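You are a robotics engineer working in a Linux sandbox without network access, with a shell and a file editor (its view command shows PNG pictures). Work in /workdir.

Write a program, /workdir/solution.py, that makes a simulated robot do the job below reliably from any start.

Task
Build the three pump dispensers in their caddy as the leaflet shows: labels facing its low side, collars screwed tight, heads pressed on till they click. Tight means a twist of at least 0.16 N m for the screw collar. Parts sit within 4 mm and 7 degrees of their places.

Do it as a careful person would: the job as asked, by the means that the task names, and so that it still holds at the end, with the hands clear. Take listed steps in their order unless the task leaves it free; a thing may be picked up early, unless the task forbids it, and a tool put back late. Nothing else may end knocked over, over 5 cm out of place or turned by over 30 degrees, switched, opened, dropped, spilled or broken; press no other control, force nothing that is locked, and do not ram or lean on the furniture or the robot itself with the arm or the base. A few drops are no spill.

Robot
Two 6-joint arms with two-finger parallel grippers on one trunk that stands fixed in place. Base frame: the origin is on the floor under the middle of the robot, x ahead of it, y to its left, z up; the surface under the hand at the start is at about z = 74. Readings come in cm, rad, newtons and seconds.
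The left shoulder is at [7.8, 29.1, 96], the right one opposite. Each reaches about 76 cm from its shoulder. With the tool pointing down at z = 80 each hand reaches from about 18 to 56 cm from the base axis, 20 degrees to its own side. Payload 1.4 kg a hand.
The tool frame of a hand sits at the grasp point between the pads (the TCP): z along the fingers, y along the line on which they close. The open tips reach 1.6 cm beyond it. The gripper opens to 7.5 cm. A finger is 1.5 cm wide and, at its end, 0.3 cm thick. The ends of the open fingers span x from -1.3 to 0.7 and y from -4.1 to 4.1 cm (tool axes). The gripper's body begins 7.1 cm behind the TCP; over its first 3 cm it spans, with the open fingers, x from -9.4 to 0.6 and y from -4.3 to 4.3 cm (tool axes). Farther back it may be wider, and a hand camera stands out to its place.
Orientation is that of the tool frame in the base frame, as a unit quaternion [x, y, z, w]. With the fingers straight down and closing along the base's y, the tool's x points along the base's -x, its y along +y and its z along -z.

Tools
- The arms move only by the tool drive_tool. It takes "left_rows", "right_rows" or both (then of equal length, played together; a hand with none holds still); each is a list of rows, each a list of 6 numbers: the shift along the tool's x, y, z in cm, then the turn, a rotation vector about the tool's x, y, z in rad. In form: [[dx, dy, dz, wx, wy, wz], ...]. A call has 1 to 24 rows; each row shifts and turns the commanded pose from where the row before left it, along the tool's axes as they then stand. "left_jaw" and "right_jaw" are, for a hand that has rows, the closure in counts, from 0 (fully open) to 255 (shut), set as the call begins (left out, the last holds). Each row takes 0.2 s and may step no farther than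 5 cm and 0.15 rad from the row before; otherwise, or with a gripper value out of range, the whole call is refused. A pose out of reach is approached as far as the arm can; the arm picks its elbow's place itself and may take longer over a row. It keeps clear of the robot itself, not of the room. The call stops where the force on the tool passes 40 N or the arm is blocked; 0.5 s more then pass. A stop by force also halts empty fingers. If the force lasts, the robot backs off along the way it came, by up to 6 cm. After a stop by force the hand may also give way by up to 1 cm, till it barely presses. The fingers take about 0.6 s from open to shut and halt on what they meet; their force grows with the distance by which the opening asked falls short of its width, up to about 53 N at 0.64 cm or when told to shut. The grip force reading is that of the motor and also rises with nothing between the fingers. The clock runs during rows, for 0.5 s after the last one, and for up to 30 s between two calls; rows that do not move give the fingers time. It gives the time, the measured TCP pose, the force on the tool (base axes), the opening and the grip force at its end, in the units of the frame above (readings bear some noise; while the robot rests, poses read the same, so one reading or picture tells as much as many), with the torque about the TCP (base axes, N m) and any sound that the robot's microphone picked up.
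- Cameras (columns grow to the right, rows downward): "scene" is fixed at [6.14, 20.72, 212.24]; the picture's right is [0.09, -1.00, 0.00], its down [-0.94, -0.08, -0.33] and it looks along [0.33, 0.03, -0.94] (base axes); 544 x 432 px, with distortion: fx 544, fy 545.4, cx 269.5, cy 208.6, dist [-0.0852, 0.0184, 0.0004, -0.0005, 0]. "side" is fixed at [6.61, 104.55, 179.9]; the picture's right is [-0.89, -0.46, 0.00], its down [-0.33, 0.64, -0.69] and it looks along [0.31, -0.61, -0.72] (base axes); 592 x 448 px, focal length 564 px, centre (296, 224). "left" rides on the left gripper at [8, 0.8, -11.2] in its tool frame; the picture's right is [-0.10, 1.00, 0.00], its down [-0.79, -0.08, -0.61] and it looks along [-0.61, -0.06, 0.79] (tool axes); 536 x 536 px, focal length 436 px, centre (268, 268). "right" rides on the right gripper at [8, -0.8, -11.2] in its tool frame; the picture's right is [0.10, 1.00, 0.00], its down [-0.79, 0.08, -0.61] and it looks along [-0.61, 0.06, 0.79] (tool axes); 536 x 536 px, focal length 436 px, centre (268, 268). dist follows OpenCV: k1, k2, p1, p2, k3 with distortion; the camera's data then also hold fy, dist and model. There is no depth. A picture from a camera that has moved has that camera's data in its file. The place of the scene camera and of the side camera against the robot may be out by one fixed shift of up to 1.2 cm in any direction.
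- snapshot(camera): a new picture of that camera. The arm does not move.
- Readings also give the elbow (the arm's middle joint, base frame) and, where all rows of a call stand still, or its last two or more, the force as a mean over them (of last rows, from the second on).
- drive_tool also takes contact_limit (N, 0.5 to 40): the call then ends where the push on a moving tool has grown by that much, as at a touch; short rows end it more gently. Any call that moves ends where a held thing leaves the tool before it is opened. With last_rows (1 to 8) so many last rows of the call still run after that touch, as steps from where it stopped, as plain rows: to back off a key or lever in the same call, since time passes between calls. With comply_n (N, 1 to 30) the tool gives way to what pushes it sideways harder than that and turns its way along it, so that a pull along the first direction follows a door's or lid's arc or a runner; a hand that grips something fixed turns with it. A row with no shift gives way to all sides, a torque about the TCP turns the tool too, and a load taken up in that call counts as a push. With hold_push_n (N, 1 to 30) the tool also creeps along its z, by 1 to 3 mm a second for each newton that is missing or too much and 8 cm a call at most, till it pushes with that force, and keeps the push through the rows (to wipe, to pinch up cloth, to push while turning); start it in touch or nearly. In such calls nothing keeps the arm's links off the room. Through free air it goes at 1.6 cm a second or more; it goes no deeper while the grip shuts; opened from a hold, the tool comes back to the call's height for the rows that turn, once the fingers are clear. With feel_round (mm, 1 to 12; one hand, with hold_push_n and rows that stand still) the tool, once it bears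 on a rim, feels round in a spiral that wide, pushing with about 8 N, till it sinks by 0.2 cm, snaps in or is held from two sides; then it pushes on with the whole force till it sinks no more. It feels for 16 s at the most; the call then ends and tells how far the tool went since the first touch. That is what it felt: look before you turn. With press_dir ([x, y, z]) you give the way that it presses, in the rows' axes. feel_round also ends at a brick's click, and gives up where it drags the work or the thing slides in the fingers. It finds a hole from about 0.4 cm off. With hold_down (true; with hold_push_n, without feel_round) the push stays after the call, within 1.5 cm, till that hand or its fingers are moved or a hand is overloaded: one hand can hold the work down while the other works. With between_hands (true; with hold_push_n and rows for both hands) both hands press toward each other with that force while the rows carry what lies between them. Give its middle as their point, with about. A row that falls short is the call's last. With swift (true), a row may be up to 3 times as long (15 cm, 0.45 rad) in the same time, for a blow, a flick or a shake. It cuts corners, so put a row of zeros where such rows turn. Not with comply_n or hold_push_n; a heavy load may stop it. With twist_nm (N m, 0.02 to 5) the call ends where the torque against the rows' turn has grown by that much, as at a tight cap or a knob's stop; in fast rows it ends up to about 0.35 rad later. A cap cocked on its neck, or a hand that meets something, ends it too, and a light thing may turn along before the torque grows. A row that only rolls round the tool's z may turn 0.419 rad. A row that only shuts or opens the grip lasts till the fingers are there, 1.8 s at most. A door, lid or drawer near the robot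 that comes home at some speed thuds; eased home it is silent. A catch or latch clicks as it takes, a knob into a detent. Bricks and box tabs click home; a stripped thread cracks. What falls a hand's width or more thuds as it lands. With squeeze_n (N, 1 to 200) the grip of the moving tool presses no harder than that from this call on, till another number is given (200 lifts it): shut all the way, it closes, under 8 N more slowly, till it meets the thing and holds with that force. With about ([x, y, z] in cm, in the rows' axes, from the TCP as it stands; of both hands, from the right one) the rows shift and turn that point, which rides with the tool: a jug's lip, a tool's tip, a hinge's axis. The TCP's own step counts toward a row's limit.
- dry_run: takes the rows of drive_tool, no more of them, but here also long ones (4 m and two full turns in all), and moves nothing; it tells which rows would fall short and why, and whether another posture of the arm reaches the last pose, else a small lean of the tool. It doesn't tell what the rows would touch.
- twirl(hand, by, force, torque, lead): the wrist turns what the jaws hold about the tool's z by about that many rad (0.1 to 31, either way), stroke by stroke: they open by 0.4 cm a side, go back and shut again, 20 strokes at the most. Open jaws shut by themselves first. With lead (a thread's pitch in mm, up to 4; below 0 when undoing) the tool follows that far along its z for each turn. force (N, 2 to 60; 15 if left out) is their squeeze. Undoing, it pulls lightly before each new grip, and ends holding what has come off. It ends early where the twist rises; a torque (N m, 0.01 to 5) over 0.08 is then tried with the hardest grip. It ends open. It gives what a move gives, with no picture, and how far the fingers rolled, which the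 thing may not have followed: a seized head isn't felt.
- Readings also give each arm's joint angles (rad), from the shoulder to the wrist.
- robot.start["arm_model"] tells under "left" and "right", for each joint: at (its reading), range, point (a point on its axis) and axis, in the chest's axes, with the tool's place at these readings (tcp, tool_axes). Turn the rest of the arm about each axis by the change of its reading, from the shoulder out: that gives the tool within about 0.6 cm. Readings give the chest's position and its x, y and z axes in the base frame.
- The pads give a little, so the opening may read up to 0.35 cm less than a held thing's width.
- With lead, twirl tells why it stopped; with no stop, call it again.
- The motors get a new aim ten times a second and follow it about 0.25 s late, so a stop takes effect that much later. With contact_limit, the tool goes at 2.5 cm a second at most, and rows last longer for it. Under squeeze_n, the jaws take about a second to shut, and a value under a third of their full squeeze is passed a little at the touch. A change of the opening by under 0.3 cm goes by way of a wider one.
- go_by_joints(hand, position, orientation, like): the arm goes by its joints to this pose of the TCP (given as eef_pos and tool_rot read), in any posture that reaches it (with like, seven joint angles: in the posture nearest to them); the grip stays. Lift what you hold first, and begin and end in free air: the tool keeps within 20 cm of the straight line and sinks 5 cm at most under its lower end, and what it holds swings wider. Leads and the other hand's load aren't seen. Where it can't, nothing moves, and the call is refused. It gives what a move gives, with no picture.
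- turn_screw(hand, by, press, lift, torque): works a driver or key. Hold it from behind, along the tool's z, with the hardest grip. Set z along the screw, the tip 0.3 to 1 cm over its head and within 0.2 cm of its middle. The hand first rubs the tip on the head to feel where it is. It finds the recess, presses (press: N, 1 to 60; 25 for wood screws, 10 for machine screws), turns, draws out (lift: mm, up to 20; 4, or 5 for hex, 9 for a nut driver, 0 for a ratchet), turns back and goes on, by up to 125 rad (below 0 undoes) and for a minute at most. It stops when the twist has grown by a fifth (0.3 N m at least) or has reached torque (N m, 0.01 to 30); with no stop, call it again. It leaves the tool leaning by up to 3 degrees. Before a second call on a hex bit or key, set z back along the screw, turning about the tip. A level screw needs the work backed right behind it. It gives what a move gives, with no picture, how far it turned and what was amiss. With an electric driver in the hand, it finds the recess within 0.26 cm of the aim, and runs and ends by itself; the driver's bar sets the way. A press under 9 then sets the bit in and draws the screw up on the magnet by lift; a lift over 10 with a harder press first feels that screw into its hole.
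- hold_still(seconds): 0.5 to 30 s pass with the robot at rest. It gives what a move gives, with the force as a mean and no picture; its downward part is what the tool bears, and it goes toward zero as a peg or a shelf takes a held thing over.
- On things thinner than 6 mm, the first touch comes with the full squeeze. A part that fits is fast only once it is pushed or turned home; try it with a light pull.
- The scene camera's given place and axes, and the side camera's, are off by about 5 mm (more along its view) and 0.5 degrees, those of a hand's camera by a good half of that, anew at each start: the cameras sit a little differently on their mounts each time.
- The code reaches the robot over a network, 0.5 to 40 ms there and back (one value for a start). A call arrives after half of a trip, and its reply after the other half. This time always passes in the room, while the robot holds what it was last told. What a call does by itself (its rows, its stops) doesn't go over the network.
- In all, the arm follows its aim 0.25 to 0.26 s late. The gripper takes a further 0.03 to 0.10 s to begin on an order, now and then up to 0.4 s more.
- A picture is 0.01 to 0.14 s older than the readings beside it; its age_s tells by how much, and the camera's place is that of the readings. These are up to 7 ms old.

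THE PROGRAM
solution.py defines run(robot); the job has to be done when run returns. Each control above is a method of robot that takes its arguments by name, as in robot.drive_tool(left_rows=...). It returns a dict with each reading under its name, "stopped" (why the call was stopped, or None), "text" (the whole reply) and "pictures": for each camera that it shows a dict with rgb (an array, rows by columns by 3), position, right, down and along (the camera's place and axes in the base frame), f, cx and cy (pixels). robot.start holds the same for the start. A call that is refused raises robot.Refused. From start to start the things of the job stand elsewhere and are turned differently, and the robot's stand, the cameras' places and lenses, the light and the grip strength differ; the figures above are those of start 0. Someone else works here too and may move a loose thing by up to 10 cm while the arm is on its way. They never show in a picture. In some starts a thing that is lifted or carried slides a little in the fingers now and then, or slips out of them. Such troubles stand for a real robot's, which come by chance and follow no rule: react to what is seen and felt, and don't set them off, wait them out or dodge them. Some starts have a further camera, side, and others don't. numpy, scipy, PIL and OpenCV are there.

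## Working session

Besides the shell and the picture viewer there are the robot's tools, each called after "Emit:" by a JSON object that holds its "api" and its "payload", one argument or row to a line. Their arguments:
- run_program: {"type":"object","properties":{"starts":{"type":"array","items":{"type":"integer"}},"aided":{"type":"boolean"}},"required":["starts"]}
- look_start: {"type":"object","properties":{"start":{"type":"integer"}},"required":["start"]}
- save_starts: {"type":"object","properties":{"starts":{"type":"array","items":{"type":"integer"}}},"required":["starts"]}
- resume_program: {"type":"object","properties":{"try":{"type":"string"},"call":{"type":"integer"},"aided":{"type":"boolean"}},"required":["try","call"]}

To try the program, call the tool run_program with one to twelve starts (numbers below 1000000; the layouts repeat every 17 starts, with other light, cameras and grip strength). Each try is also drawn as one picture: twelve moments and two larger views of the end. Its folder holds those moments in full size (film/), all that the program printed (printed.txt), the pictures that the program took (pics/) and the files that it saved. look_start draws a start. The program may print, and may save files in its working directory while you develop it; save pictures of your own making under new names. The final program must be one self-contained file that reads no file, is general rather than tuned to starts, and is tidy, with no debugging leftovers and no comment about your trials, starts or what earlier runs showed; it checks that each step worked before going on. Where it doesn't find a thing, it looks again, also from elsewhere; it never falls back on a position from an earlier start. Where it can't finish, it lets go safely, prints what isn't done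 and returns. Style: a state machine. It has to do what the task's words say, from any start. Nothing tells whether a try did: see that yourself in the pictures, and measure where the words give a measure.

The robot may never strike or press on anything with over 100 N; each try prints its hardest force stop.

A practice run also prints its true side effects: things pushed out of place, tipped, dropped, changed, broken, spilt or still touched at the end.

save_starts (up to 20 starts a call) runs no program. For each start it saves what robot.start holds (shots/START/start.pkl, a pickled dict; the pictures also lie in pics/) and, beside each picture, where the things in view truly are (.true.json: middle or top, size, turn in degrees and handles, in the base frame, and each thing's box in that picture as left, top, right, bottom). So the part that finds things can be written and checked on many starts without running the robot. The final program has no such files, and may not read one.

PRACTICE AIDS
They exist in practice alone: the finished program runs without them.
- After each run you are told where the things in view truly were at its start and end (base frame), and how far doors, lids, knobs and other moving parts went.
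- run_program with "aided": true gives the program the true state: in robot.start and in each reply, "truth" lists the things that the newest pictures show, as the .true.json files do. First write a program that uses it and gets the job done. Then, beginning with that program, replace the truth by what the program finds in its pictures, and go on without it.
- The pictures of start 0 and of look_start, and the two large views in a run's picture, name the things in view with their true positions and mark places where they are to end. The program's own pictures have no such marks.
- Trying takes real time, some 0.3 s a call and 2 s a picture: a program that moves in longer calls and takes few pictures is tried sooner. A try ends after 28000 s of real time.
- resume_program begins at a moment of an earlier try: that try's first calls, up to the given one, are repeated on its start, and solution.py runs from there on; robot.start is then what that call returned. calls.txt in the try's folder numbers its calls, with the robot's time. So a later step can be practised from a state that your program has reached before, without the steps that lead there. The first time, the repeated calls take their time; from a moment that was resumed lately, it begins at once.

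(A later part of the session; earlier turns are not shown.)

```bash
cd /workdir; cat src/p5*.py
```

```text
# ------------------------------------------------------------------------------------- world

KINDS = ('green', 'blue', 'seal', 'caddy', 'brown', 'rack', 'collar', 'head', 'pump', 'leaflet')
ON_TABLE = spread(1., .01, .001, .2)
FALLEN, PROPPED = spread(1., .05, .04, .2), spread(1., 1., .15, .2)
IN_HAND = np.array([.08, .02, .08, .006, .008, .02])
SURE = 4.


def best_first(offers):
    return sorted(offers, key=lambda offer: -offer[0])


def distance_to(things, points):
    """Distance from points to the nearest of some things."""
    return np.min([np.full(len(points), 99.)] + [piece.distance(apply(inverse(thing.T), points))
                   for thing in things for piece in thing.shape.blocks], 0)


class Sighting:
    """The part of a thing's outline that a picture should show."""

    def __init__(self, thing, points, normals, share):
        self.thing, self.points, self.normals, self.share = thing, points, normals, share


class Scenery:
    """Bodies and arms as they stand before one camera, to tell what hides what."""

    def __init__(self, view, bodies, arms, x):
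        self.view = view
        self.pieces = [(body, piece, T) for body in bodies for T in [body.at(x)]
                       for piece in body.shape.pieces]
        self.middles = np.array([apply(T, piece.middle) for _, piece, T in self.pieces]) - view.p
        self.radii = np.array([piece.radius for _, piece, _ in self.pieces]) + .12
        self.balls = np.reshape([arm.balls[0] for arm in arms], (-1, 3)) - view.p
        self.ball_radii = np.ravel([arm.balls[1] for arm in arms])

    def mask(self, border):
        """Pixels that show the bodies, the arms or the picture's rim."""
        view = self.view
        mask = np.ones(view.size[::-1], np.float32)
        mask[1:-1, 1:-1] = 0
        for _, piece, T in self.pieces:
            corners = apply(T, piece.points)
            if view.depth(corners).min() > .5:
                pixels = np.clip(view.project(corners), -9999, 9999).astype(np.int32)
                cv2.fillConvexPoly(mask, cv2.convexHull(pixels), 1)
        for centre, radius in zip(self.balls + view.p, self.ball_radii):
            if view.depth(centre) > radius:
                pixel = tuple(int(v) for v in view.project(centre))
                cv2.circle(mask, pixel, int(radius * view.scale(centre)), 1, -1)
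        return cv2.dilate(mask, np.ones((2 * border + 1,) * 2))

    def hides(self, points, colour, owner=None):
        """Which points lie out of view, behind another body or before one of their own colour."""
        rays = points - self.view.p
        lengths = (rays * rays).sum(1)[:, None]
        along = np.clip(rays @ self.balls.T / lengths, 0, 1)
        miss = (self.balls ** 2).sum(1) - 2 * along * (rays @ self.balls.T) + along ** 2 * lengths
        bad = (miss < self.ball_radii ** 2).any(1) | ~self.view.inside(self.view.project(points))
        miss = (self.middles ** 2).sum(1) - np.maximum(rays @ self.middles.T, 0) ** 2 / lengths
        for k in np.flatnonzero((miss < self.radii ** 2).any(0)):
            body, piece, T = self.pieces[k]
            if body is not owner:
                entry = piece.hit((self.view.p - T[:3, 3]) @ T[:3, :3], rays @ T[:3, :3], .12)
                bad |= entry < (np.inf if body.shape.colour == colour else 1)
        return bad


class Study:
    """Fits the outlines of all known things to one picture."""

    def __init__(self, world, name, picture):
        self.world, self.picture, self.camera = world, picture, world.cameras[name]
        self.x, self.P = world.belief.x, world.belief.P
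        self.qualities, self.firmness, self.shares = {}, {}, {}
        self.photo = Photo(picture['rgb'], self.table_colour(name), name in SIDES)

    @property
    def view(self):
        return View(self.picture, self.camera.at(self.x))

    @property
    def bodies(self):
        return self.world.bodies(self.camera)

    @property
    def clear(self):
        """The things that show. A sliver of a small part isn't enough to believe in it."""
        return [thing for thing, quality in self.qualities.items() if quality > .45 and (
            thing.confirmed or thing.kind not in SMALL or quality * self.shares.get(thing, 1) > .5)]

    @property
    def missing(self):
        return [thing for thing, share in self.shares.items()
                if share > .6 and self.qualities.get(thing, 0) < .35]

    def scenery(self, bodies):
        arms = [tool for tool in self.world.tools.values() if tool is not self.camera.parent]
        return Scenery(self.view, bodies, arms, self.x)

    def table_colour(self, name):
        """The commonest colour where the picture should show the table round the parts."""
        view = self.view
        columns, rows = grid(np.arange(4, view.size[0], 10), np.arange(4, view.size[1], 10))
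        spots = view.on_level(np.c_[columns, rows], TABLE)
        anchors = [t.p for t in self.world.things if t.located and t.root() is t]
        near = norm(spots[:, None] - np.array(anchors or [(42, 5, TABLE), (42, 40, TABLE)]), axis=2)
        use = (near.min(1) < 20) & (self.scenery(self.bodies).mask(3)[rows, columns] == 0)
        if use.sum() > 40 or name not in self.world.table_colours:
            pixels = self.picture['rgb'][rows, columns]
            self.world.table_colours[name] = commonest_colour(pixels[use] if use.any() else pixels)
        return self.world.table_colours[name]

    def sight(self, things):
        view, scenery, sightings = self.view, self.scenery(self.bodies), []
        for thing in things:
            T = thing.at(self.x)
            middle = apply(T, thing.shape.middle)
            scale = view.scale(middle)
            if view.depth(middle) < 3 or not view.inside(view.project(middle),
                                                         -1.5 * thing.shape.radius * scale):
                continue
            points, normals = outline(thing.shape, T, view, np.clip(.12 * scale, 1., 3.))
            shown = ~scenery.hides(apply(T, points), thing.shape.colour, thing)
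            if thing.kind == 'finger':
                shown &= points[:, 2] > -4.5
            if shown.sum() >= min(40, max(12, .35 * len(shown))):
                share = shown.mean() * (1.5 if thing.kind == 'seal' and thing.fitted else 1)
                share = max(share, shown.sum() / 100 * (thing.kind == 'pump'))
                sightings.append(Sighting(thing, points[shown], normals[shown], share))
        return sightings

    def measure(self, sighting):
        """View, Jacobian, points in the base frame and slopes of a sighting as things stand."""
        (T, J), (eye, J_eye) = sighting.thing.frame(self.x), self.camera.frame(self.x)
        view, points = View(self.picture, eye), apply(T, sighting.points)
        return view, J - J_eye, points, view.slopes(points, sighting.normals)

    def roughly(self, sighting, blocked):
        """Searches for an outline as far off as it may be, and moves the state toward it."""
        thing = sighting.thing
        view, J, points, _ = self.measure(sighting)
        middle = points.mean(0)
        rows = view.slopes(np.array([middle, middle]), np.eye(2))
        slack = 1.5 + .15 * view.scale(middle)
        doubt = rows @ J @ self.P @ J.T @ rows.T + slack ** 2 * np.eye(2)
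        window = min(3.5 * math.sqrt(np.linalg.eigvalsh(doubt)[1]), 90)
        blocked = 0 * blocked if thing.kind == 'finger' else blocked
        shifts, scores = self.photo.search(thing.shape.colour, view.project(points),
                                           sighting.normals, window, blocked)
        odds = np.einsum('ij,jk,ik->i', shifts, np.linalg.inv(doubt), shifts)
        best = (scores - .008 * odds).argmax()
        if scores[best] < .25:
            return False
        strengths, ways = np.linalg.eigh(sighting.normals.T @ sighting.normals / len(points))
        weights = np.minimum(4 * strengths, 1) ** 2 / (slack + window / 14) ** 2
        evidence = Evidence([(J, ways.T @ rows, ways.T @ shifts[best], weights)])
        self.x, self.P = evidence.fuse(self.x, self.P, self.x)
        return True

    def finely(self, sightings, reaches):
        """One round of the fit to the edges, from the state that was known before the picture."""
        groups, scales = [], []
        for sighting, reach in zip(sightings, reaches):
            view, J, points, rows = self.measure(sighting)
            errors, clear = self.photo.edges(sighting.thing.shape.colour, view.project(points),
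                                             sighting.normals, reach)
            noise = math.hypot(.4, .03 * view.scale(points.mean(0)))
            agreeing = (clear > .3) & (abs(errors) < 2 * noise)
            chance = .2 * (sighting.thing.shape.colour in self.photo.glossy)
            self.qualities[sighting.thing] = (agreeing.mean() - chance) / (1 - chance)
            _, ways = np.linalg.eigh(sighting.normals.T @ sighting.normals)
            across = (sighting.normals @ ways) ** 2
            self.firmness[sighting.thing] = (agreeing @ across / across.sum(0)).min()
            groups.append((J, rows, errors, clear * min(1., 30 / len(points)) / noise ** 2))
            scales.append(max(.6 * reach, 2 * noise))
        around = self.x
        for narrowing in (1., .7, .5):
            weighed = []
            for (J, rows, errors, weights), scale in zip(groups, scales):
                left = (errors - rows @ (J @ (self.x - around))) / (narrowing * scale)
                weighed.append((J, rows, errors, weights / (1 + left ** 2) ** 2))
            belief = self.world.belief
            self.x, self.P = Evidence(weighed, BLEED).fuse(belief.x, belief.P, around)

    def match(self):
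        """Fits all that the picture should show."""
        belief, tool = self.world.belief, self.camera.parent
        self.x, self.P, self.qualities, self.firmness = belief.x, belief.P, {}, {}
        hand = [tool.palm, *tool.fingers.values()] if tool else []
        things = [t for t in self.world.things if t.located and t.kind != 'leaflet']
        if tool and tool.opening > 1.5 and not any(t.parent is tool for t in things):
            things = hand[1:] + things
        blocked = self.scenery(hand or [self.world.trunk]).mask(3)
        expected = self.sight(things)
        self.shares = {s.thing: s.share for s in expected}
        found = [s.thing for s in expected if self.roughly(s, blocked)]
        for _ in range(3):
            sightings = self.sight(found)
            if not sightings:
                break
            reaches = []
            for sighting in sightings:
                _, J, _, rows = self.measure(sighting)
                doubt = np.einsum('ij,jk,ik->i', rows, J @ self.P @ J.T, rows).max()
                reaches.append(np.clip(2 * math.sqrt(doubt), 4, 12))
            while max(reaches) > 4:
                self.finely(sightings, reaches)
                reaches = np.maximum(.6 * np.array(reaches), 4)
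            self.finely(sightings, reaches)
            sightings = self.sight(found) or sightings
            self.qualities = {}
            for _ in range(2):
                self.finely(sightings, [2.5] * len(sightings))
            found = [s.thing for s in sightings if self.qualities[s.thing] > .35]
            if len(found) == len(sightings):
                return
        if not found:
            self.x, self.P, self.qualities = belief.x, belief.P, {}

    def reconsider(self, part):
        """Takes a part to have slid in the fingers, or in its place, if it then fits better."""
        belief, faint = self.world.belief, part.shape.colour == 'white'
        for slide, swing, sunk in ((1.5, 0, 0), (1, 1, 0), (1.5, 1.5, 1), (3, 3, 0)):
            firm = self.firmness.get(part, 0)
            if firm > (.65 if faint else .8):
                return
            if swing and part.kind in SMALL and self.qualities.get(part, 0) > .55:
                return
            if sunk and part.kind != 'pump':
                continue
            before = belief.x.copy(), belief.P.copy(), self.x.copy(), self.P.copy()
            ratings = self.qualities, self.firmness
            part.unsettle(slide, swing, sunk)
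            self.match()
            if self.firmness.get(part, 0) < max(firm + (.2 if faint else .15), .5):
                belief.x, belief.P, self.x, self.P = before
                self.qualities, self.firmness = ratings
            elif swing:
                return
            else:
                belief.x, belief.P = self.x, self.P

    # ---- what the outline alone doesn't tell

    def label_vote(self, bottle):
        """Above 0 if the faces that should bear labels are light in the middle, and no others."""
        view, scenery, vote = self.view, self.scenery(self.bodies), 0.
        x, z = grid(np.linspace(-1.1, 1.1, 5), (3.3, 4.7, 5.4, 6.1, 6.9, 7.6, 8.8))
        for face in range(4):
            T = bottle.at(self.x) @ spun(face * math.pi / 2)
            points = apply(T, np.c_[x, 0 * x - 2.55, z])
            ray = points.mean(0) - view.p
            facing = T[:3, 1] @ ray / norm(ray)
            if facing > .2 and not scenery.hides(points, None, bottle).any():
                light = sample(self.photo.light, view.project(points)).reshape(5, -1).mean(0)
                contrast = math.log(light[1:-1].mean() / light[[0, -1]].mean())
                weight = min(facing * view.scale(points.mean(0)) / 3, 1.5)
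                vote += (-1) ** face * weight * np.clip((contrast - .3) / .2, -1, 1)
        return vote

    def end_vote(self, collar):
        """Above 0 if the end in sight is as it should be: a broad ring on top, else a thin rim."""
        view, T = self.view, collar.at(self.x)
        ray = view.p - apply(T, collar.shape.middle)
        facing = T[:3, 2] @ ray / norm(ray)
        z = collar.shape.height * (facing > 0)
        rings = np.array([apply(T, ring(z, radius)) for radius in (.6, 1.04, 1.38)])
        shown = ~self.scenery(self.bodies).hides(rings[2], None, collar)
        if shown.mean() < .5:
            return 0.
        light = np.log(sample(self.photo.light, view.project(rings)) + .02)
        hole, rim = np.median(abs(np.diff(light[:, shown], axis=0)), axis=1)
        weight = ramp(abs(facing) * view.scale(T[:3, 3]), 5, 12)
        return np.sign(facing) * weight * np.clip(math.log((hole + .03) / (rim + .03)) - .6, -1, 1)

    def attitude_vote(self, part):
        """Above 0 if a part fits better as it rests than in any other way. Gives that way too."""
        T, scenery = part.at(self.x), self.scenery([b for b in self.bodies if b is not part])
        pixel, rivals = self.view.project(apply(T, part.shape.middle)), [(0., None)]
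        for quality, other in self.fits(part.kind, pixel, scenery, scenery.mask(1)):
            _, across, along = np.diag(T.T @ other)[:3]
            if (abs(along) if part.kind == 'collar' else along) < .97 or (
                    part.kind == 'head' and across < 0 and abs(T[2, 2]) < .9):
< truncated lines 287-364 >
...tion(step[3:]), middle + step[:3]) @ shift(-middle) @ T
            noise = math.hypot(.4, .03 * scale)
            agreeing = clear * np.exp(-((errors - rows @ step) / (2 * noise)) ** 2)
            ground = sample(self.photo.map('table'), pixels + normals * (2.5 + .4 * scale)).mean()
            quality = agreeing.mean() * ramp(ground + .2 * propped, .05, .25) * ramp(share, 0, .7)
        return quality - .04 * (T[2, 2] < .9) - .08 * propped, T

    def guesses(self, shape, fall, pixel, blocked, lift=0.):
        """Scores and poses of the likeliest ways for a shape in one attitude to cover a patch."""
        view, found = self.view, []
        centre = view.on_level(pixel, apply(shape.resting(UP, 0, fall), shape.middle)[2] + lift)
        if not 15 < norm(centre[:2]) < 115:
            return []
        window = (.5 + .35 * shape.radius) * view.scale(centre)
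        period = shape.period if abs(fall[2, 2]) > .99 else 2 * math.pi
        for yaw in np.arange(0, period or .1, math.pi / 12):
            T = shift(lift * UP) @ shape.resting(centre, yaw, fall)
            points, normals = outline(shape, T, view, 1 + window / 14)
            if len(points):
                shifts, scores = self.photo.search(shape.colour, view.project(apply(T, points)),
                                                   normals, window, blocked)
                moved = view.on_level(pixel + shifts[scores.argmax()], centre[2]) - centre
                found.append((scores.max(), shift(moved) @ T))
        return [guess for guess in best_first(found)[:2] if guess[0] > .25]

    def propped_fits(self, shape, falls, pixel, scenery, blocked, props):
        """Qualities and poses of a part that leans or lies on one of the props."""
        if distance_to(props, self.view.on_level(pixel, TABLE + 4)[None]) > shape.radius + 2:
            return []
        starts = best_first(guess for fall in falls + shape.props for lift in (.5, 4)
                            for guess in self.guesses(shape, fall, pixel, blocked, lift))
        fits = [self.settle(shape, T, scenery, True) for _, T in starts[:6]]
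        return [(quality, T) for quality, T in fits for points in [apply(T, shape.points)]
                if points[:, 2].min() > TABLE - 1.5 and distance_to(props, points).min() < 3]

    def fits(self, kind, pixel, scenery, blocked):
        """Qualities and poses of the ways in which a thing may explain a patch of its colour."""
        world, shape = self.world, SHAPES[kind]
        tumbled = kind in world.tumbled and bool(shape.falls)
        props = [t for t in world.things if t.located and t.kind not in (kind, 'leaflet')
                 and (t.fitted or t.kind not in SMALL) and not isinstance(t.parent, Tool)]
        falls = [EYE] * (kind != 'pump') + shape.falls * tumbled
        starts = [T for fall in falls for _, T in self.guesses(shape, fall, pixel, blocked)]
        starts += [T @ AMBIGUITIES[kind] for T in starts[:1] if kind == 'caddy']
        solids = [t for t in props if kind in SMALL and not t.doubted]
        fits = [(quality, T) for quality, T in (self.settle(shape, T, scenery) for T in starts)
                if distance_to(solids, apply(T, shape.points)).min() > -.8]
        if tumbled and self.camera.parent and all(quality < .75 for quality, _ in fits):
            fits += self.propped_fits(shape, falls, pixel, scenery, blocked, props)
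        return [(quality, T) for quality, T in fits if self.camera.parent or not any(
            kind == seen and norm(T[:3, 3] - spot) < 2.5 for seen, spot in world.mirages)]

    def overrules(self, thing, T, quality):
        """Whether a pose that was found anew replaces the one that a thing had."""
        if not thing.located:
            return True
        before = self.qualities.get(thing, 0)
        if thing.confirmed and not self.camera.parent:
            return norm(thing.middle - apply(T, thing.shape.middle)) > 2 and before < .5
        return quality > before + .05 and (
            before < .5 or thing.kind == 'head' and gap(thing.T, T)[1] > .4)

    def patches(self, shape, blocked):
        """Middles of the patches of a shape's colour that are about its size, the largest first."""
        view = self.view
        mask = ((self.photo.map(shape.colour) > .5) & (blocked == 0)).astype(np.uint8)
        mask = cv2.morphologyEx(mask, cv2.MORPH_CLOSE, np.ones((3, 3)))
        _, _, stats, pixels = cv2.connectedComponentsWithStats(mask)
        for area, pixel in best_first(zip(stats[1:, 4], pixels[1:]))[:16]:
            scale = view.scale(view.on_level(pixel, TABLE + max(shape.middle[2], 1)))
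            if shape.radius * scale > 3.5 and .15 < area / scale ** 2 / shape.area < 5:
                yield tuple(pixel)

    def discover(self):
        """Looks for parts that the fit doesn't explain. Tells if it placed any.

        Parts may touch each other, so what is left of a patch is looked at again.
        """
        world, changed = self.world, False
        kept = {t for t in self.bodies if t.root() is not t or t.kind in ('leaflet', 'trunk')
                or self.qualities.get(t, 0) > .8}
        for kinds in (('green',), ('blue',), ('caddy',), ('rack',), ('brown',), ('seal',),
                      ('collar', 'head'), ('pump',)):
            tried, count = set(), 0
            while count < len(kept) and any(t not in kept for t in world.things if t.kind in kinds):
                scenery = self.scenery([b for b in self.bodies if b in kept
                                        or b.kind not in kinds and self.qualities.get(b, 0) > .5])
                blocked, count = scenery.mask(1), len(kept)
                for pixel in [p for p in self.patches(SHAPES[kinds[0]], blocked) if p not in tried]:
                    tried.add(pixel)
                    fits = best_first((*fit, kind) for kind in kinds
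                                      for fit in self.fits(kind, np.array(pixel), scenery, blocked))
                    quality, T, kind = fits[0] if fits else (0, None, None)
                    thing = quality > .5 and world.owner(kind, T, kept, self.qualities)
                    if thing and self.overrules(thing, T, quality):
                        world.stand(thing, T)
                        self.x[thing.cells], self.qualities[thing], changed = 0, quality, True
                    if thing:
                        kept.add(thing)
        return changed

    def find_leaflet(self):
        """The leaflet is the board of paper whose lower edges border on the table."""
        view, table = self.view, self.photo.map('table')
        rise = np.array([0, .507, .862])
        marks = [((x, 0, 0), rise, (0, -1.5, 0)) for x in np.linspace(-20, 20, 14)]
        marks += [(side * 21.2 * EYE[0] + up * rise, -side * EYE[0], 1.8 * side * EYE[0])
                  for side in (1, -1) for up in (1, 3, 5, 7, 9, 11, 13)]
        edge, inward, outward = (np.array(column, float) for column in zip(*marks))
        paper = cv2.dilate(cv2.blur(self.photo.map('paper'), (3, 3)), np.ones((3, 3)))
        x, y = grid(np.arange(0, 100.), np.arange(-60, 100.))
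        spots = np.c_[x, y, 0 * x + TABLE][np.hypot(x, y) > 50]
        pixels = view.project(spots)[None]
        rim = np.prod([sample(cv2.blur(m, (9, 9)), pixels)[0] for m in (paper, table)], 0)
        spots, best = spots[(rim > .1) & view.inside(pixels[0])], (0, None)
        for yaw in np.radians(np.arange(-170, -9, 3)) if len(spots) else ():
            inner, outer = (view.project(spots[:, None] + points @ turn(2, yaw).T)
                            for points in (edge + inward, edge + outward))
            found = sample(paper, inner) * sample(table, outer) * view.inside(outer)
            scores = found[:, :14].mean(1) * found[:, 14:].mean(1)
            if scores.max() > best[0]:
                best = scores.max(), standing(spots[scores.argmax()], yaw)
        return best


class World:
    """All that is known of the room."""

    def __init__(self, robot):
        self.robot, self.belief = robot, Belief()
        self.tools = {side: Tool(self.belief, side) for side in SIDES}
        self.things = [Thing(self.belief, kind) for kind in KINDS
                       for _ in range(3 if kind in ('seal', 'pump', 'collar', 'head') else 1)]
        self.trunk = Thing(self.belief, 'trunk', TRUNK)
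        self.trunk.located = True
        self.cameras, self.table_colours, self.leaflet_score = {}, {}, .25
        self.tumbled, self.footprints, self.mirages, self.let_go = set(), [], [], None
        for name, picture in robot.start['pictures'].items():
            axes = np.array([picture['right'], picture['down'], picture['along']], float).T
            left, _, right = np.linalg.svd(axes)
            T, parent = pose(left @ right, picture['position']), self.tools.get(name)
            if parent:
                T = inverse(read_pose(robot.start, name)) @ T
            deviations = [.35, .2, .4, .006, .006, .006] if parent else [.9] * 3 + [.01] * 3
            self.cameras[name] = Node(self.belief, parent, T, np.array(deviations))

    def all(self, kind):
        return [t for t in self.things if t.kind == kind]

    def one(self, kind):
        return self.all(kind)[0]

    def bodies(self, camera):
        """All that may hide something from this camera."""
        hands = [b for tool in self.tools.values() for b in (tool.palm, *tool.fingers.values())]
        lenses = [tool.lens for tool in self.tools.values() if tool is not camera.parent]
        return [t for t in self.things if t.located] + hands + lenses + [self.trunk]

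    def owner(self, kind, T, taken, qualities):
        """Which thing of this kind most likely is the one seen at T."""
        def rank(thing):
            if not thing.located:
                return 20
            away = norm(thing.middle - apply(T, thing.shape.middle))
            if away > 2.5 and qualities.get(thing, 0) > .5:
                return math.inf
            return away if away < 2.5 or thing.doubted else 20 + away if away < 13 else math.inf
        free = [t for t in self.all(kind) if t not in taken and rank(t) < math.inf]
        return min(free, key=rank, default=None)

    def question(self, thing):
        """Forgets how a thing faces and, if it may have tumbled, how it rests."""
        upright = thing.kind not in self.tumbled
        thing.votes = SURE * (upright and thing.kind == 'collar')
        thing.poise = float(upright or not thing.shape.falls)

    def stand(self, thing, T):
        """Takes a thing to rest on the table at T, in place of whatever was thought there."""
        middle = apply(T, thing.shape.middle)
        for other in self.things:
            if other.located and other.root() is other and norm(other.middle - middle) < 1.8:
                other.located = False
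        if not any(other.located and other.parent is thing for other in self.things):
            self.question(thing)
        elif gap(thing.T, T)[1] > math.pi / 2:
            T = T @ spun(math.pi)
        flat = ON_TABLE if abs(T[2, 2]) > .99 else FALLEN
        thing.put(None, T, flat if thing.shape.rests(T) else PROPPED)
        thing.confirmed, thing.viewpoints = False, thing.viewpoints[-2:]
        if thing.kind == 'rack':
            for pump, x in zip(self.all('pump'), RACK_HOLES):
                if not pump.located and 'pump' not in self.tumbled:
                    pump.put(thing, shift((x, 0, RACK_TOP)), spread(.08, .02, .008, 0))

    def take(self, part, tool, grip):
        """The pads centre a part and set its axis square to the line on which they close.

        A head may also spin a little between them.
        """
        held = inverse(tool.T) @ part.T
        axis, middle = held[:3, 2], apply(held, apply(grip, PAD))
        squared = pose(rotation(np.cross(axis, axis * (1, 0, 1))), middle * (1, 0, 1))
        part.put(tool, squared @ shift(-middle) @ held, IN_HAND)
        part.spin(0, .1 * (part.kind == 'head'))

    def lose(self, thing):
        """Gives up a thing's place. From now on its kind may lie on the table in any way."""
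        self.mirages += [(thing.kind, thing.p)] * (not thing.confirmed)
        thing.attach(None, np.zeros(6))
        thing.located = thing.fitted = False
        self.tumbled.add(thing.kind)

    def look(self, name, picture=None, seek=False):
        """Takes a picture and learns from it. Gives the study that was made of it.

        It seeks things anew if told to, or if a hand's camera misses one that it should show.
        """
        picture = picture or self.robot.snapshot(camera=name)['pictures'][name]
        study = Study(self, name, picture)
        study.fit()
        for thing in study.shares:
            if thing.kind != 'finger' and (isinstance(thing.parent, Tool) or thing is self.let_go):
                study.reconsider(thing)
        if name not in SIDES and self.leaflet_score < .5:
            score, T = study.find_leaflet()
            if score > self.leaflet_score:
                self.leaflet_score = score
                self.one('leaflet').put(None, T, np.zeros(6))
        if (seek or any(t.root() is t for t in study.missing)) and study.discover():
            study.fit()
        self.belief.x, self.belief.P = study.x, study.P
        for thing in study.missing:
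            thing.doubted |= name in SIDES or thing.root() is thing
        for thing in study.clear:
            thing.doubted &= name not in SIDES and thing.root() is not thing
            if name in SIDES:
                self.confirm(thing, study)
        return study

    def confirm(self, thing, study):
        """Notes what a close view tells beyond a thing's pose."""
        if thing.root() is thing and not thing.confirmed and thing.kind != 'leaflet':
            self.footprints += list(apply(thing.T, thing.shape.points[::5])[:, :2])
        thing.confirmed = True
        if thing.poise < 1 and not thing.parent:
            vote, rival = study.attitude_vote(thing)
            poise = thing.poise + min(vote + .25, 1 if thing.shape.rests(thing.T) else .5)
            if poise < 0 and rival is not None:
                self.stand(thing, rival)
                thing.poise, thing.doubted = -poise, True
                return
            thing.poise = poise
        if thing.kind in AMBIGUITIES and thing.votes < SURE:
            tests = {'caddy': study.side_vote, 'collar': study.end_vote}
            thing.votes += tests.get(thing.kind, study.label_vote)(thing)
            if thing.votes < 0:
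                thing.anchor, thing.votes = thing.anchor @ AMBIGUITIES[thing.kind], -thing.votes
                if isinstance(thing.parent, Tool):
                    raise Setback('the %s in the hand faces another way' % thing)


def read_pose(reply, side):
    R = Rotation.from_quat(reply[side + '_tool_rot']).as_matrix()
    return pose(R, reply[side + '_eef_pos'])


def read_joints(reply, side):
    return np.delete(np.array(reply[side + '_joint angles'], float), 2)
```

```bash
cd /workdir; sed -n 283,368p src/p5_world.py; echo -------; sed -n 345,450p src/p8_task.py
```

```text
        for quality, other in self.fits(part.kind, pixel, scenery, scenery.mask(1)):
            _, across, along = np.diag(T.T @ other)[:3]
            if (abs(along) if part.kind == 'collar' else along) < .97 or (
                    part.kind == 'head' and across < 0 and abs(T[2, 2]) < .9):
                rivals.append((quality, other))
        quality, rival = best_first(rivals)[0]
        own, _ = self.settle(part.shape, T, scenery, not part.shape.rests(T))
        return (own - quality) / .15, rival

    def fills(self, thing):
        """Whether a thing's colour shows all over its place, be its outline clear or not."""
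        piece = thing.shape.pieces[0]
        points = apply(thing.at(self.x), piece.middle + .7 * (piece.points - piece.middle))
        shown = ~self.scenery(self.bodies).hides(points, None, thing)
        colours = sample(self.photo.map(thing.shape.colour), self.view.project(points))
        return colours.ravel() @ shown > .75 * shown.sum()

    def side_vote(self, caddy):
        """Above 0 if the caddy fits better as it is than turned round."""
        T, scenery = caddy.at(self.x), self.scenery([b for b in self.bodies if b is not caddy])
        kept, turned = (self.settle(caddy.shape, T @ spun(yaw), scenery)[0] for yaw in (0, math.pi))
        return (kept - turned) / .15 if min(kept, turned) > .1 else 0.

    def nozzle_scores(self, head, yaws):
        """How well a dark bar with two sharp edges shows at each turn, and if it should show."""
        view, T = self.view, head.at(self.x)
        bars = np.linspace((0, -1.8, 1.66), (0, -4, 1.6), 10) @ np.swapaxes(turn(2, yaws), 1, 2)
        eye, points = apply(inverse(T), view.p), bars.reshape(-1, 3)
        shown = ~self.scenery(self.bodies).hides(apply(T, points), 'dark', head)
        for piece in head.shape.pieces[:2]:
            shown &= np.isinf(piece.hit(eye, points - eye, .15))
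        shown, pixels = shown.reshape(len(yaws), -1), view.project(apply(T, bars))
        across = (pixels[:, -1:] - pixels[:, :1])[..., ::-1] * (1, -1)
        across /= norm(across, axis=2, keepdims=True) + 1e-9
        widths = np.linspace(.3, .51, 4)[:, None, None, None] * view.scale(T[:3, 3])
        outer, inner = (sample(self.photo.light, [pixels + side * (widths + step) * across
                                                  for side in (1, -1)]) + .05
                        for step in (1.5, -1.5))
        bar = ramp((outer / inner).max(1).min(0), 1.1, 1.5) * sample(self.photo.map('dark'), pixels)
        return (shown * bar).sum(1) / np.maximum(shown.sum(1), 4), shown.sum(1) > 5

    def find_nozzle(self, head):
        """Turns a head the way in which its nozzle shows. Tells if it did."""
        yaws = wrap(np.radians(np.arange(0, 360, 2)))
        scores, shown = self.nozzle_scores(head, yaws)
        if scores.max() < .55:
            head.votes = float(self.qualities.get(head, 0) > .8) if shown[0] else head.votes
            return False
        best = yaws[(scores - .02 * abs(yaws)).argmax()]
        peak = np.maximum(scores - .6 * scores.max(), 0) * (abs(wrap(yaws - best)) < .3)
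        yaw, head.votes = best + peak @ wrap(yaws - best) / peak.sum(), 1.
        if abs(yaw) > .06:
            head.spin(yaw, .1)
        return abs(yaw) > .06

    def fit(self):
        """Matches the outlines, and once more if a close view shows a head turned otherwise."""
        self.match()
        heads = [t for t in self.shares if t.kind == 'head' and not isinstance(t.root(), Tool)]
        if self.camera.parent and any([self.find_nozzle(head) for head in heads]):
            self.match()

    # ---- things that aren't where they were, or were never seen

    def settle(self, shape, T, scenery, propped=False):
        """Quality and pose of the fit of a shape on the table, or on anything if propped."""
        view, quality = self.view, 0.
        scale, free = view.scale(T[:3, 3]), np.array([1, 1, propped, propped, propped, 1])
        for reach in np.maximum(np.array([1, .8, .6, .3] * propped + [.5, .2, 0]) * scale, 2):
            points, normals = outline(shape, T, view, np.clip(.15 * scale, 1., 4.))
            points, middle = apply(T, points), apply(T, shape.middle)
            shown = ~scenery.hides(points, shape.colour)
            if shown.sum() < max(12, .45 * len(shown)):
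                return 0., T
            points, normals, share = points[shown], normals[shown], shown.mean()
            pixels = view.project(points)
            errors, clear = self.photo.edges(shape.colour, pixels, normals, reach)
            rows = view.slopes(points, normals) @ twist_rows(EYE, middle) * free
            weights = clear / (1 + (errors / (.6 * reach)) ** 2) ** 2
            damping = np.diag([1, 1, 1, 20, 20, 20]) * (1 + propped * scale)
            step = np.linalg.solve((rows.T * weights) @ rows + damping, rows.T @ (weights * errors))
            T = pose(rotation(step[3:]), middle + step[:3]) @ shift(-middle) @ T
            noise = math.hypot(.4, .03 * scale)
            agreeing = clear * np.exp(-((errors - rows @ step) / (2 * noise)) ** 2)
            ground = sample(self.photo.map('table'), pixels + normals * (2.5 + .4 * scale)).mean()
            quality = agreeing.mean() * ramp(ground + .2 * propped, .05, .25) * ramp(share, 0, .7)
-------
        point = apply(pump.local(), PUMP_TIP * UP) if pump else PAD
        self.way_out = arm, self.beside(4)
        for height, slack in ((2, .4), (1, .2)):
            arm.glide(self.beside(height))
            arm.settle(self.beside(height), point, spread(slack, .4, .06, .1), 3)
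            if self.has_moved(arm, part):
                raise Setback('the %s is no longer where it was' % part)
        start, slack = self.beside(0), (RAKE_GAP - .3) * bool(pump) * move / norm(move)
        if pump:
            move = move * min(1, RAKE_STROKE / norm(move)) + slack
            arm.glide(start)
            arm.settle(start, point, spread(.15, .2, .06, .1), 4)
        pull = arm.postures(shift(np.linspace(0, 1, 18)[:, None] * move) @ start)
        arm.work([*arm.line(start, .4), *(pull + arm.strain(apply(start, PAD), 0 if pump else 2))])
        moved = apply(tool.T, point) - apply(start, point) - slack
        part.put(None, shift(moved * (1, 1, 0)) @ part.T, ON_TABLE)
        part.doubted, part.viewpoints = True, []
        part.votes, part.poise = part.votes * (part.kind != 'head'), .7
        self.world.tumbled.add(part.kind)
        self.leave(arm, shift(4 * UP - slack) @ tool.T)
        self.examine(part)
        part.failures -= int(norm(part.p - before) > 2)
        return self.choose

    def leave(self, arm, way_out):
        self.way_out = arm, way_out
        arm.retreat(way_out)
        self.way_out = None

    # ---- fitting

    @property
    def spec(self):
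        return PARTS[self.plan.part.kind]

    @property
    def foot(self):
        """The lowest point of the part's axis, in the frame of the hand that holds it."""
        return apply(self.plan.part.local(), self.plan.part.shape.bottom * UP)

    def carried_to(self, height):
        """The tool's pose that puts the part in the hand at a height over its place."""
        return raised(self.plan.place.T, height) @ inverse(self.plan.part.local())

    def offset(self, rise=0.):
        """How far the part's axis is beside its place, and above it, at a rise over its foot."""
        part, place = self.plan.part, self.plan.place
        point = (part.shape.bottom + rise) * UP
        error = apply(part.T, point) - apply(place.T, point)
        return norm(error[:2]), error[2]

    def guess(self, play):
        """A shift to another side after each misfit, in case the sight is out by about the play."""
        way = turn(2, 2.4 * self.job.misfits)[:, 0]
        return shift(play * (self.job.misfits > 1) * way)

    def line_up(self, goal, leeway, tries):
        """Brings the foot of the part to a goal, and the part upright."""
        slack = spread(.08, .15, .02, .025 if self.plan.part.shape.period else .3)
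        self.plan.arm.settle(goal, self.foot, leeway * slack, tries)

    def lower(self, height, push=0., sweep=0.):
        """Lowers the part to a height over its place, and pushes if it is held up.

        Then it turns the part by sweep, as far as there is room, and back again.
        """
        _, arm, part, _, place = self.plan
        goal, strain, axis = self.carried_to(height), arm.strain(part.p, push), place.T[:3, 3]
        path = list(arm.line(goal, .4))
        path += [path[-1] + share * strain for share in (.3, .6, 1) if push]
        if sweep:
            poses = standing(axis, sweep * np.array([1, 2, 3, 2, 1]) / 3) @ shift(-axis) @ goal
            free = np.isfinite(awkwardness(Room(arm, [part], False), [poses], arm.tool.opening))
            path += [*(arm.tool.joints_for(poses[free]) + strain), path[-1]]
        arm.work(path)

    def misfit(self, reason):
        self.job.misfits += 1
        self.job.puzzling = True
        if self.plan.part.kind == 'collar':
            self.world.question(self.plan.part)
        return Setback(reason)

    def place_has_moved(self):
        _, arm, _, _, place = self.plan
        self.caddy.loosen(spread(.08, 0, 0, .004))
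        if place.anchor is not self.caddy:
            place.anchor.loosen(spread(.05, 0, 0, .02))
        self.caddy.doubted = self.has_moved(arm, place.anchor)
        return self.caddy.doubted

    def align(self):
        """Carries the part over its place. It looks at that first if it can't from above it."""
        _, arm, part, _, place = self.plan
        if part.kind == 'pump' and self.job.puzzling:
            return self.check_seal
        self.rest(arm.other)
        hover = self.carried_to(place.entry + HOVER)
        if not place.anchor:
            arm.travel(arm.postures(hover))
            self.world.look(arm.side, seek=True)
            return self.set_down
        marks = apply(place.anchor.T, ring(9.5, 2.5)[::5])
        previewed = place.anchor is not self.caddy and self.preview(arm, marks, hover)
        if previewed and self.place_has_moved():
            return self.choose
```

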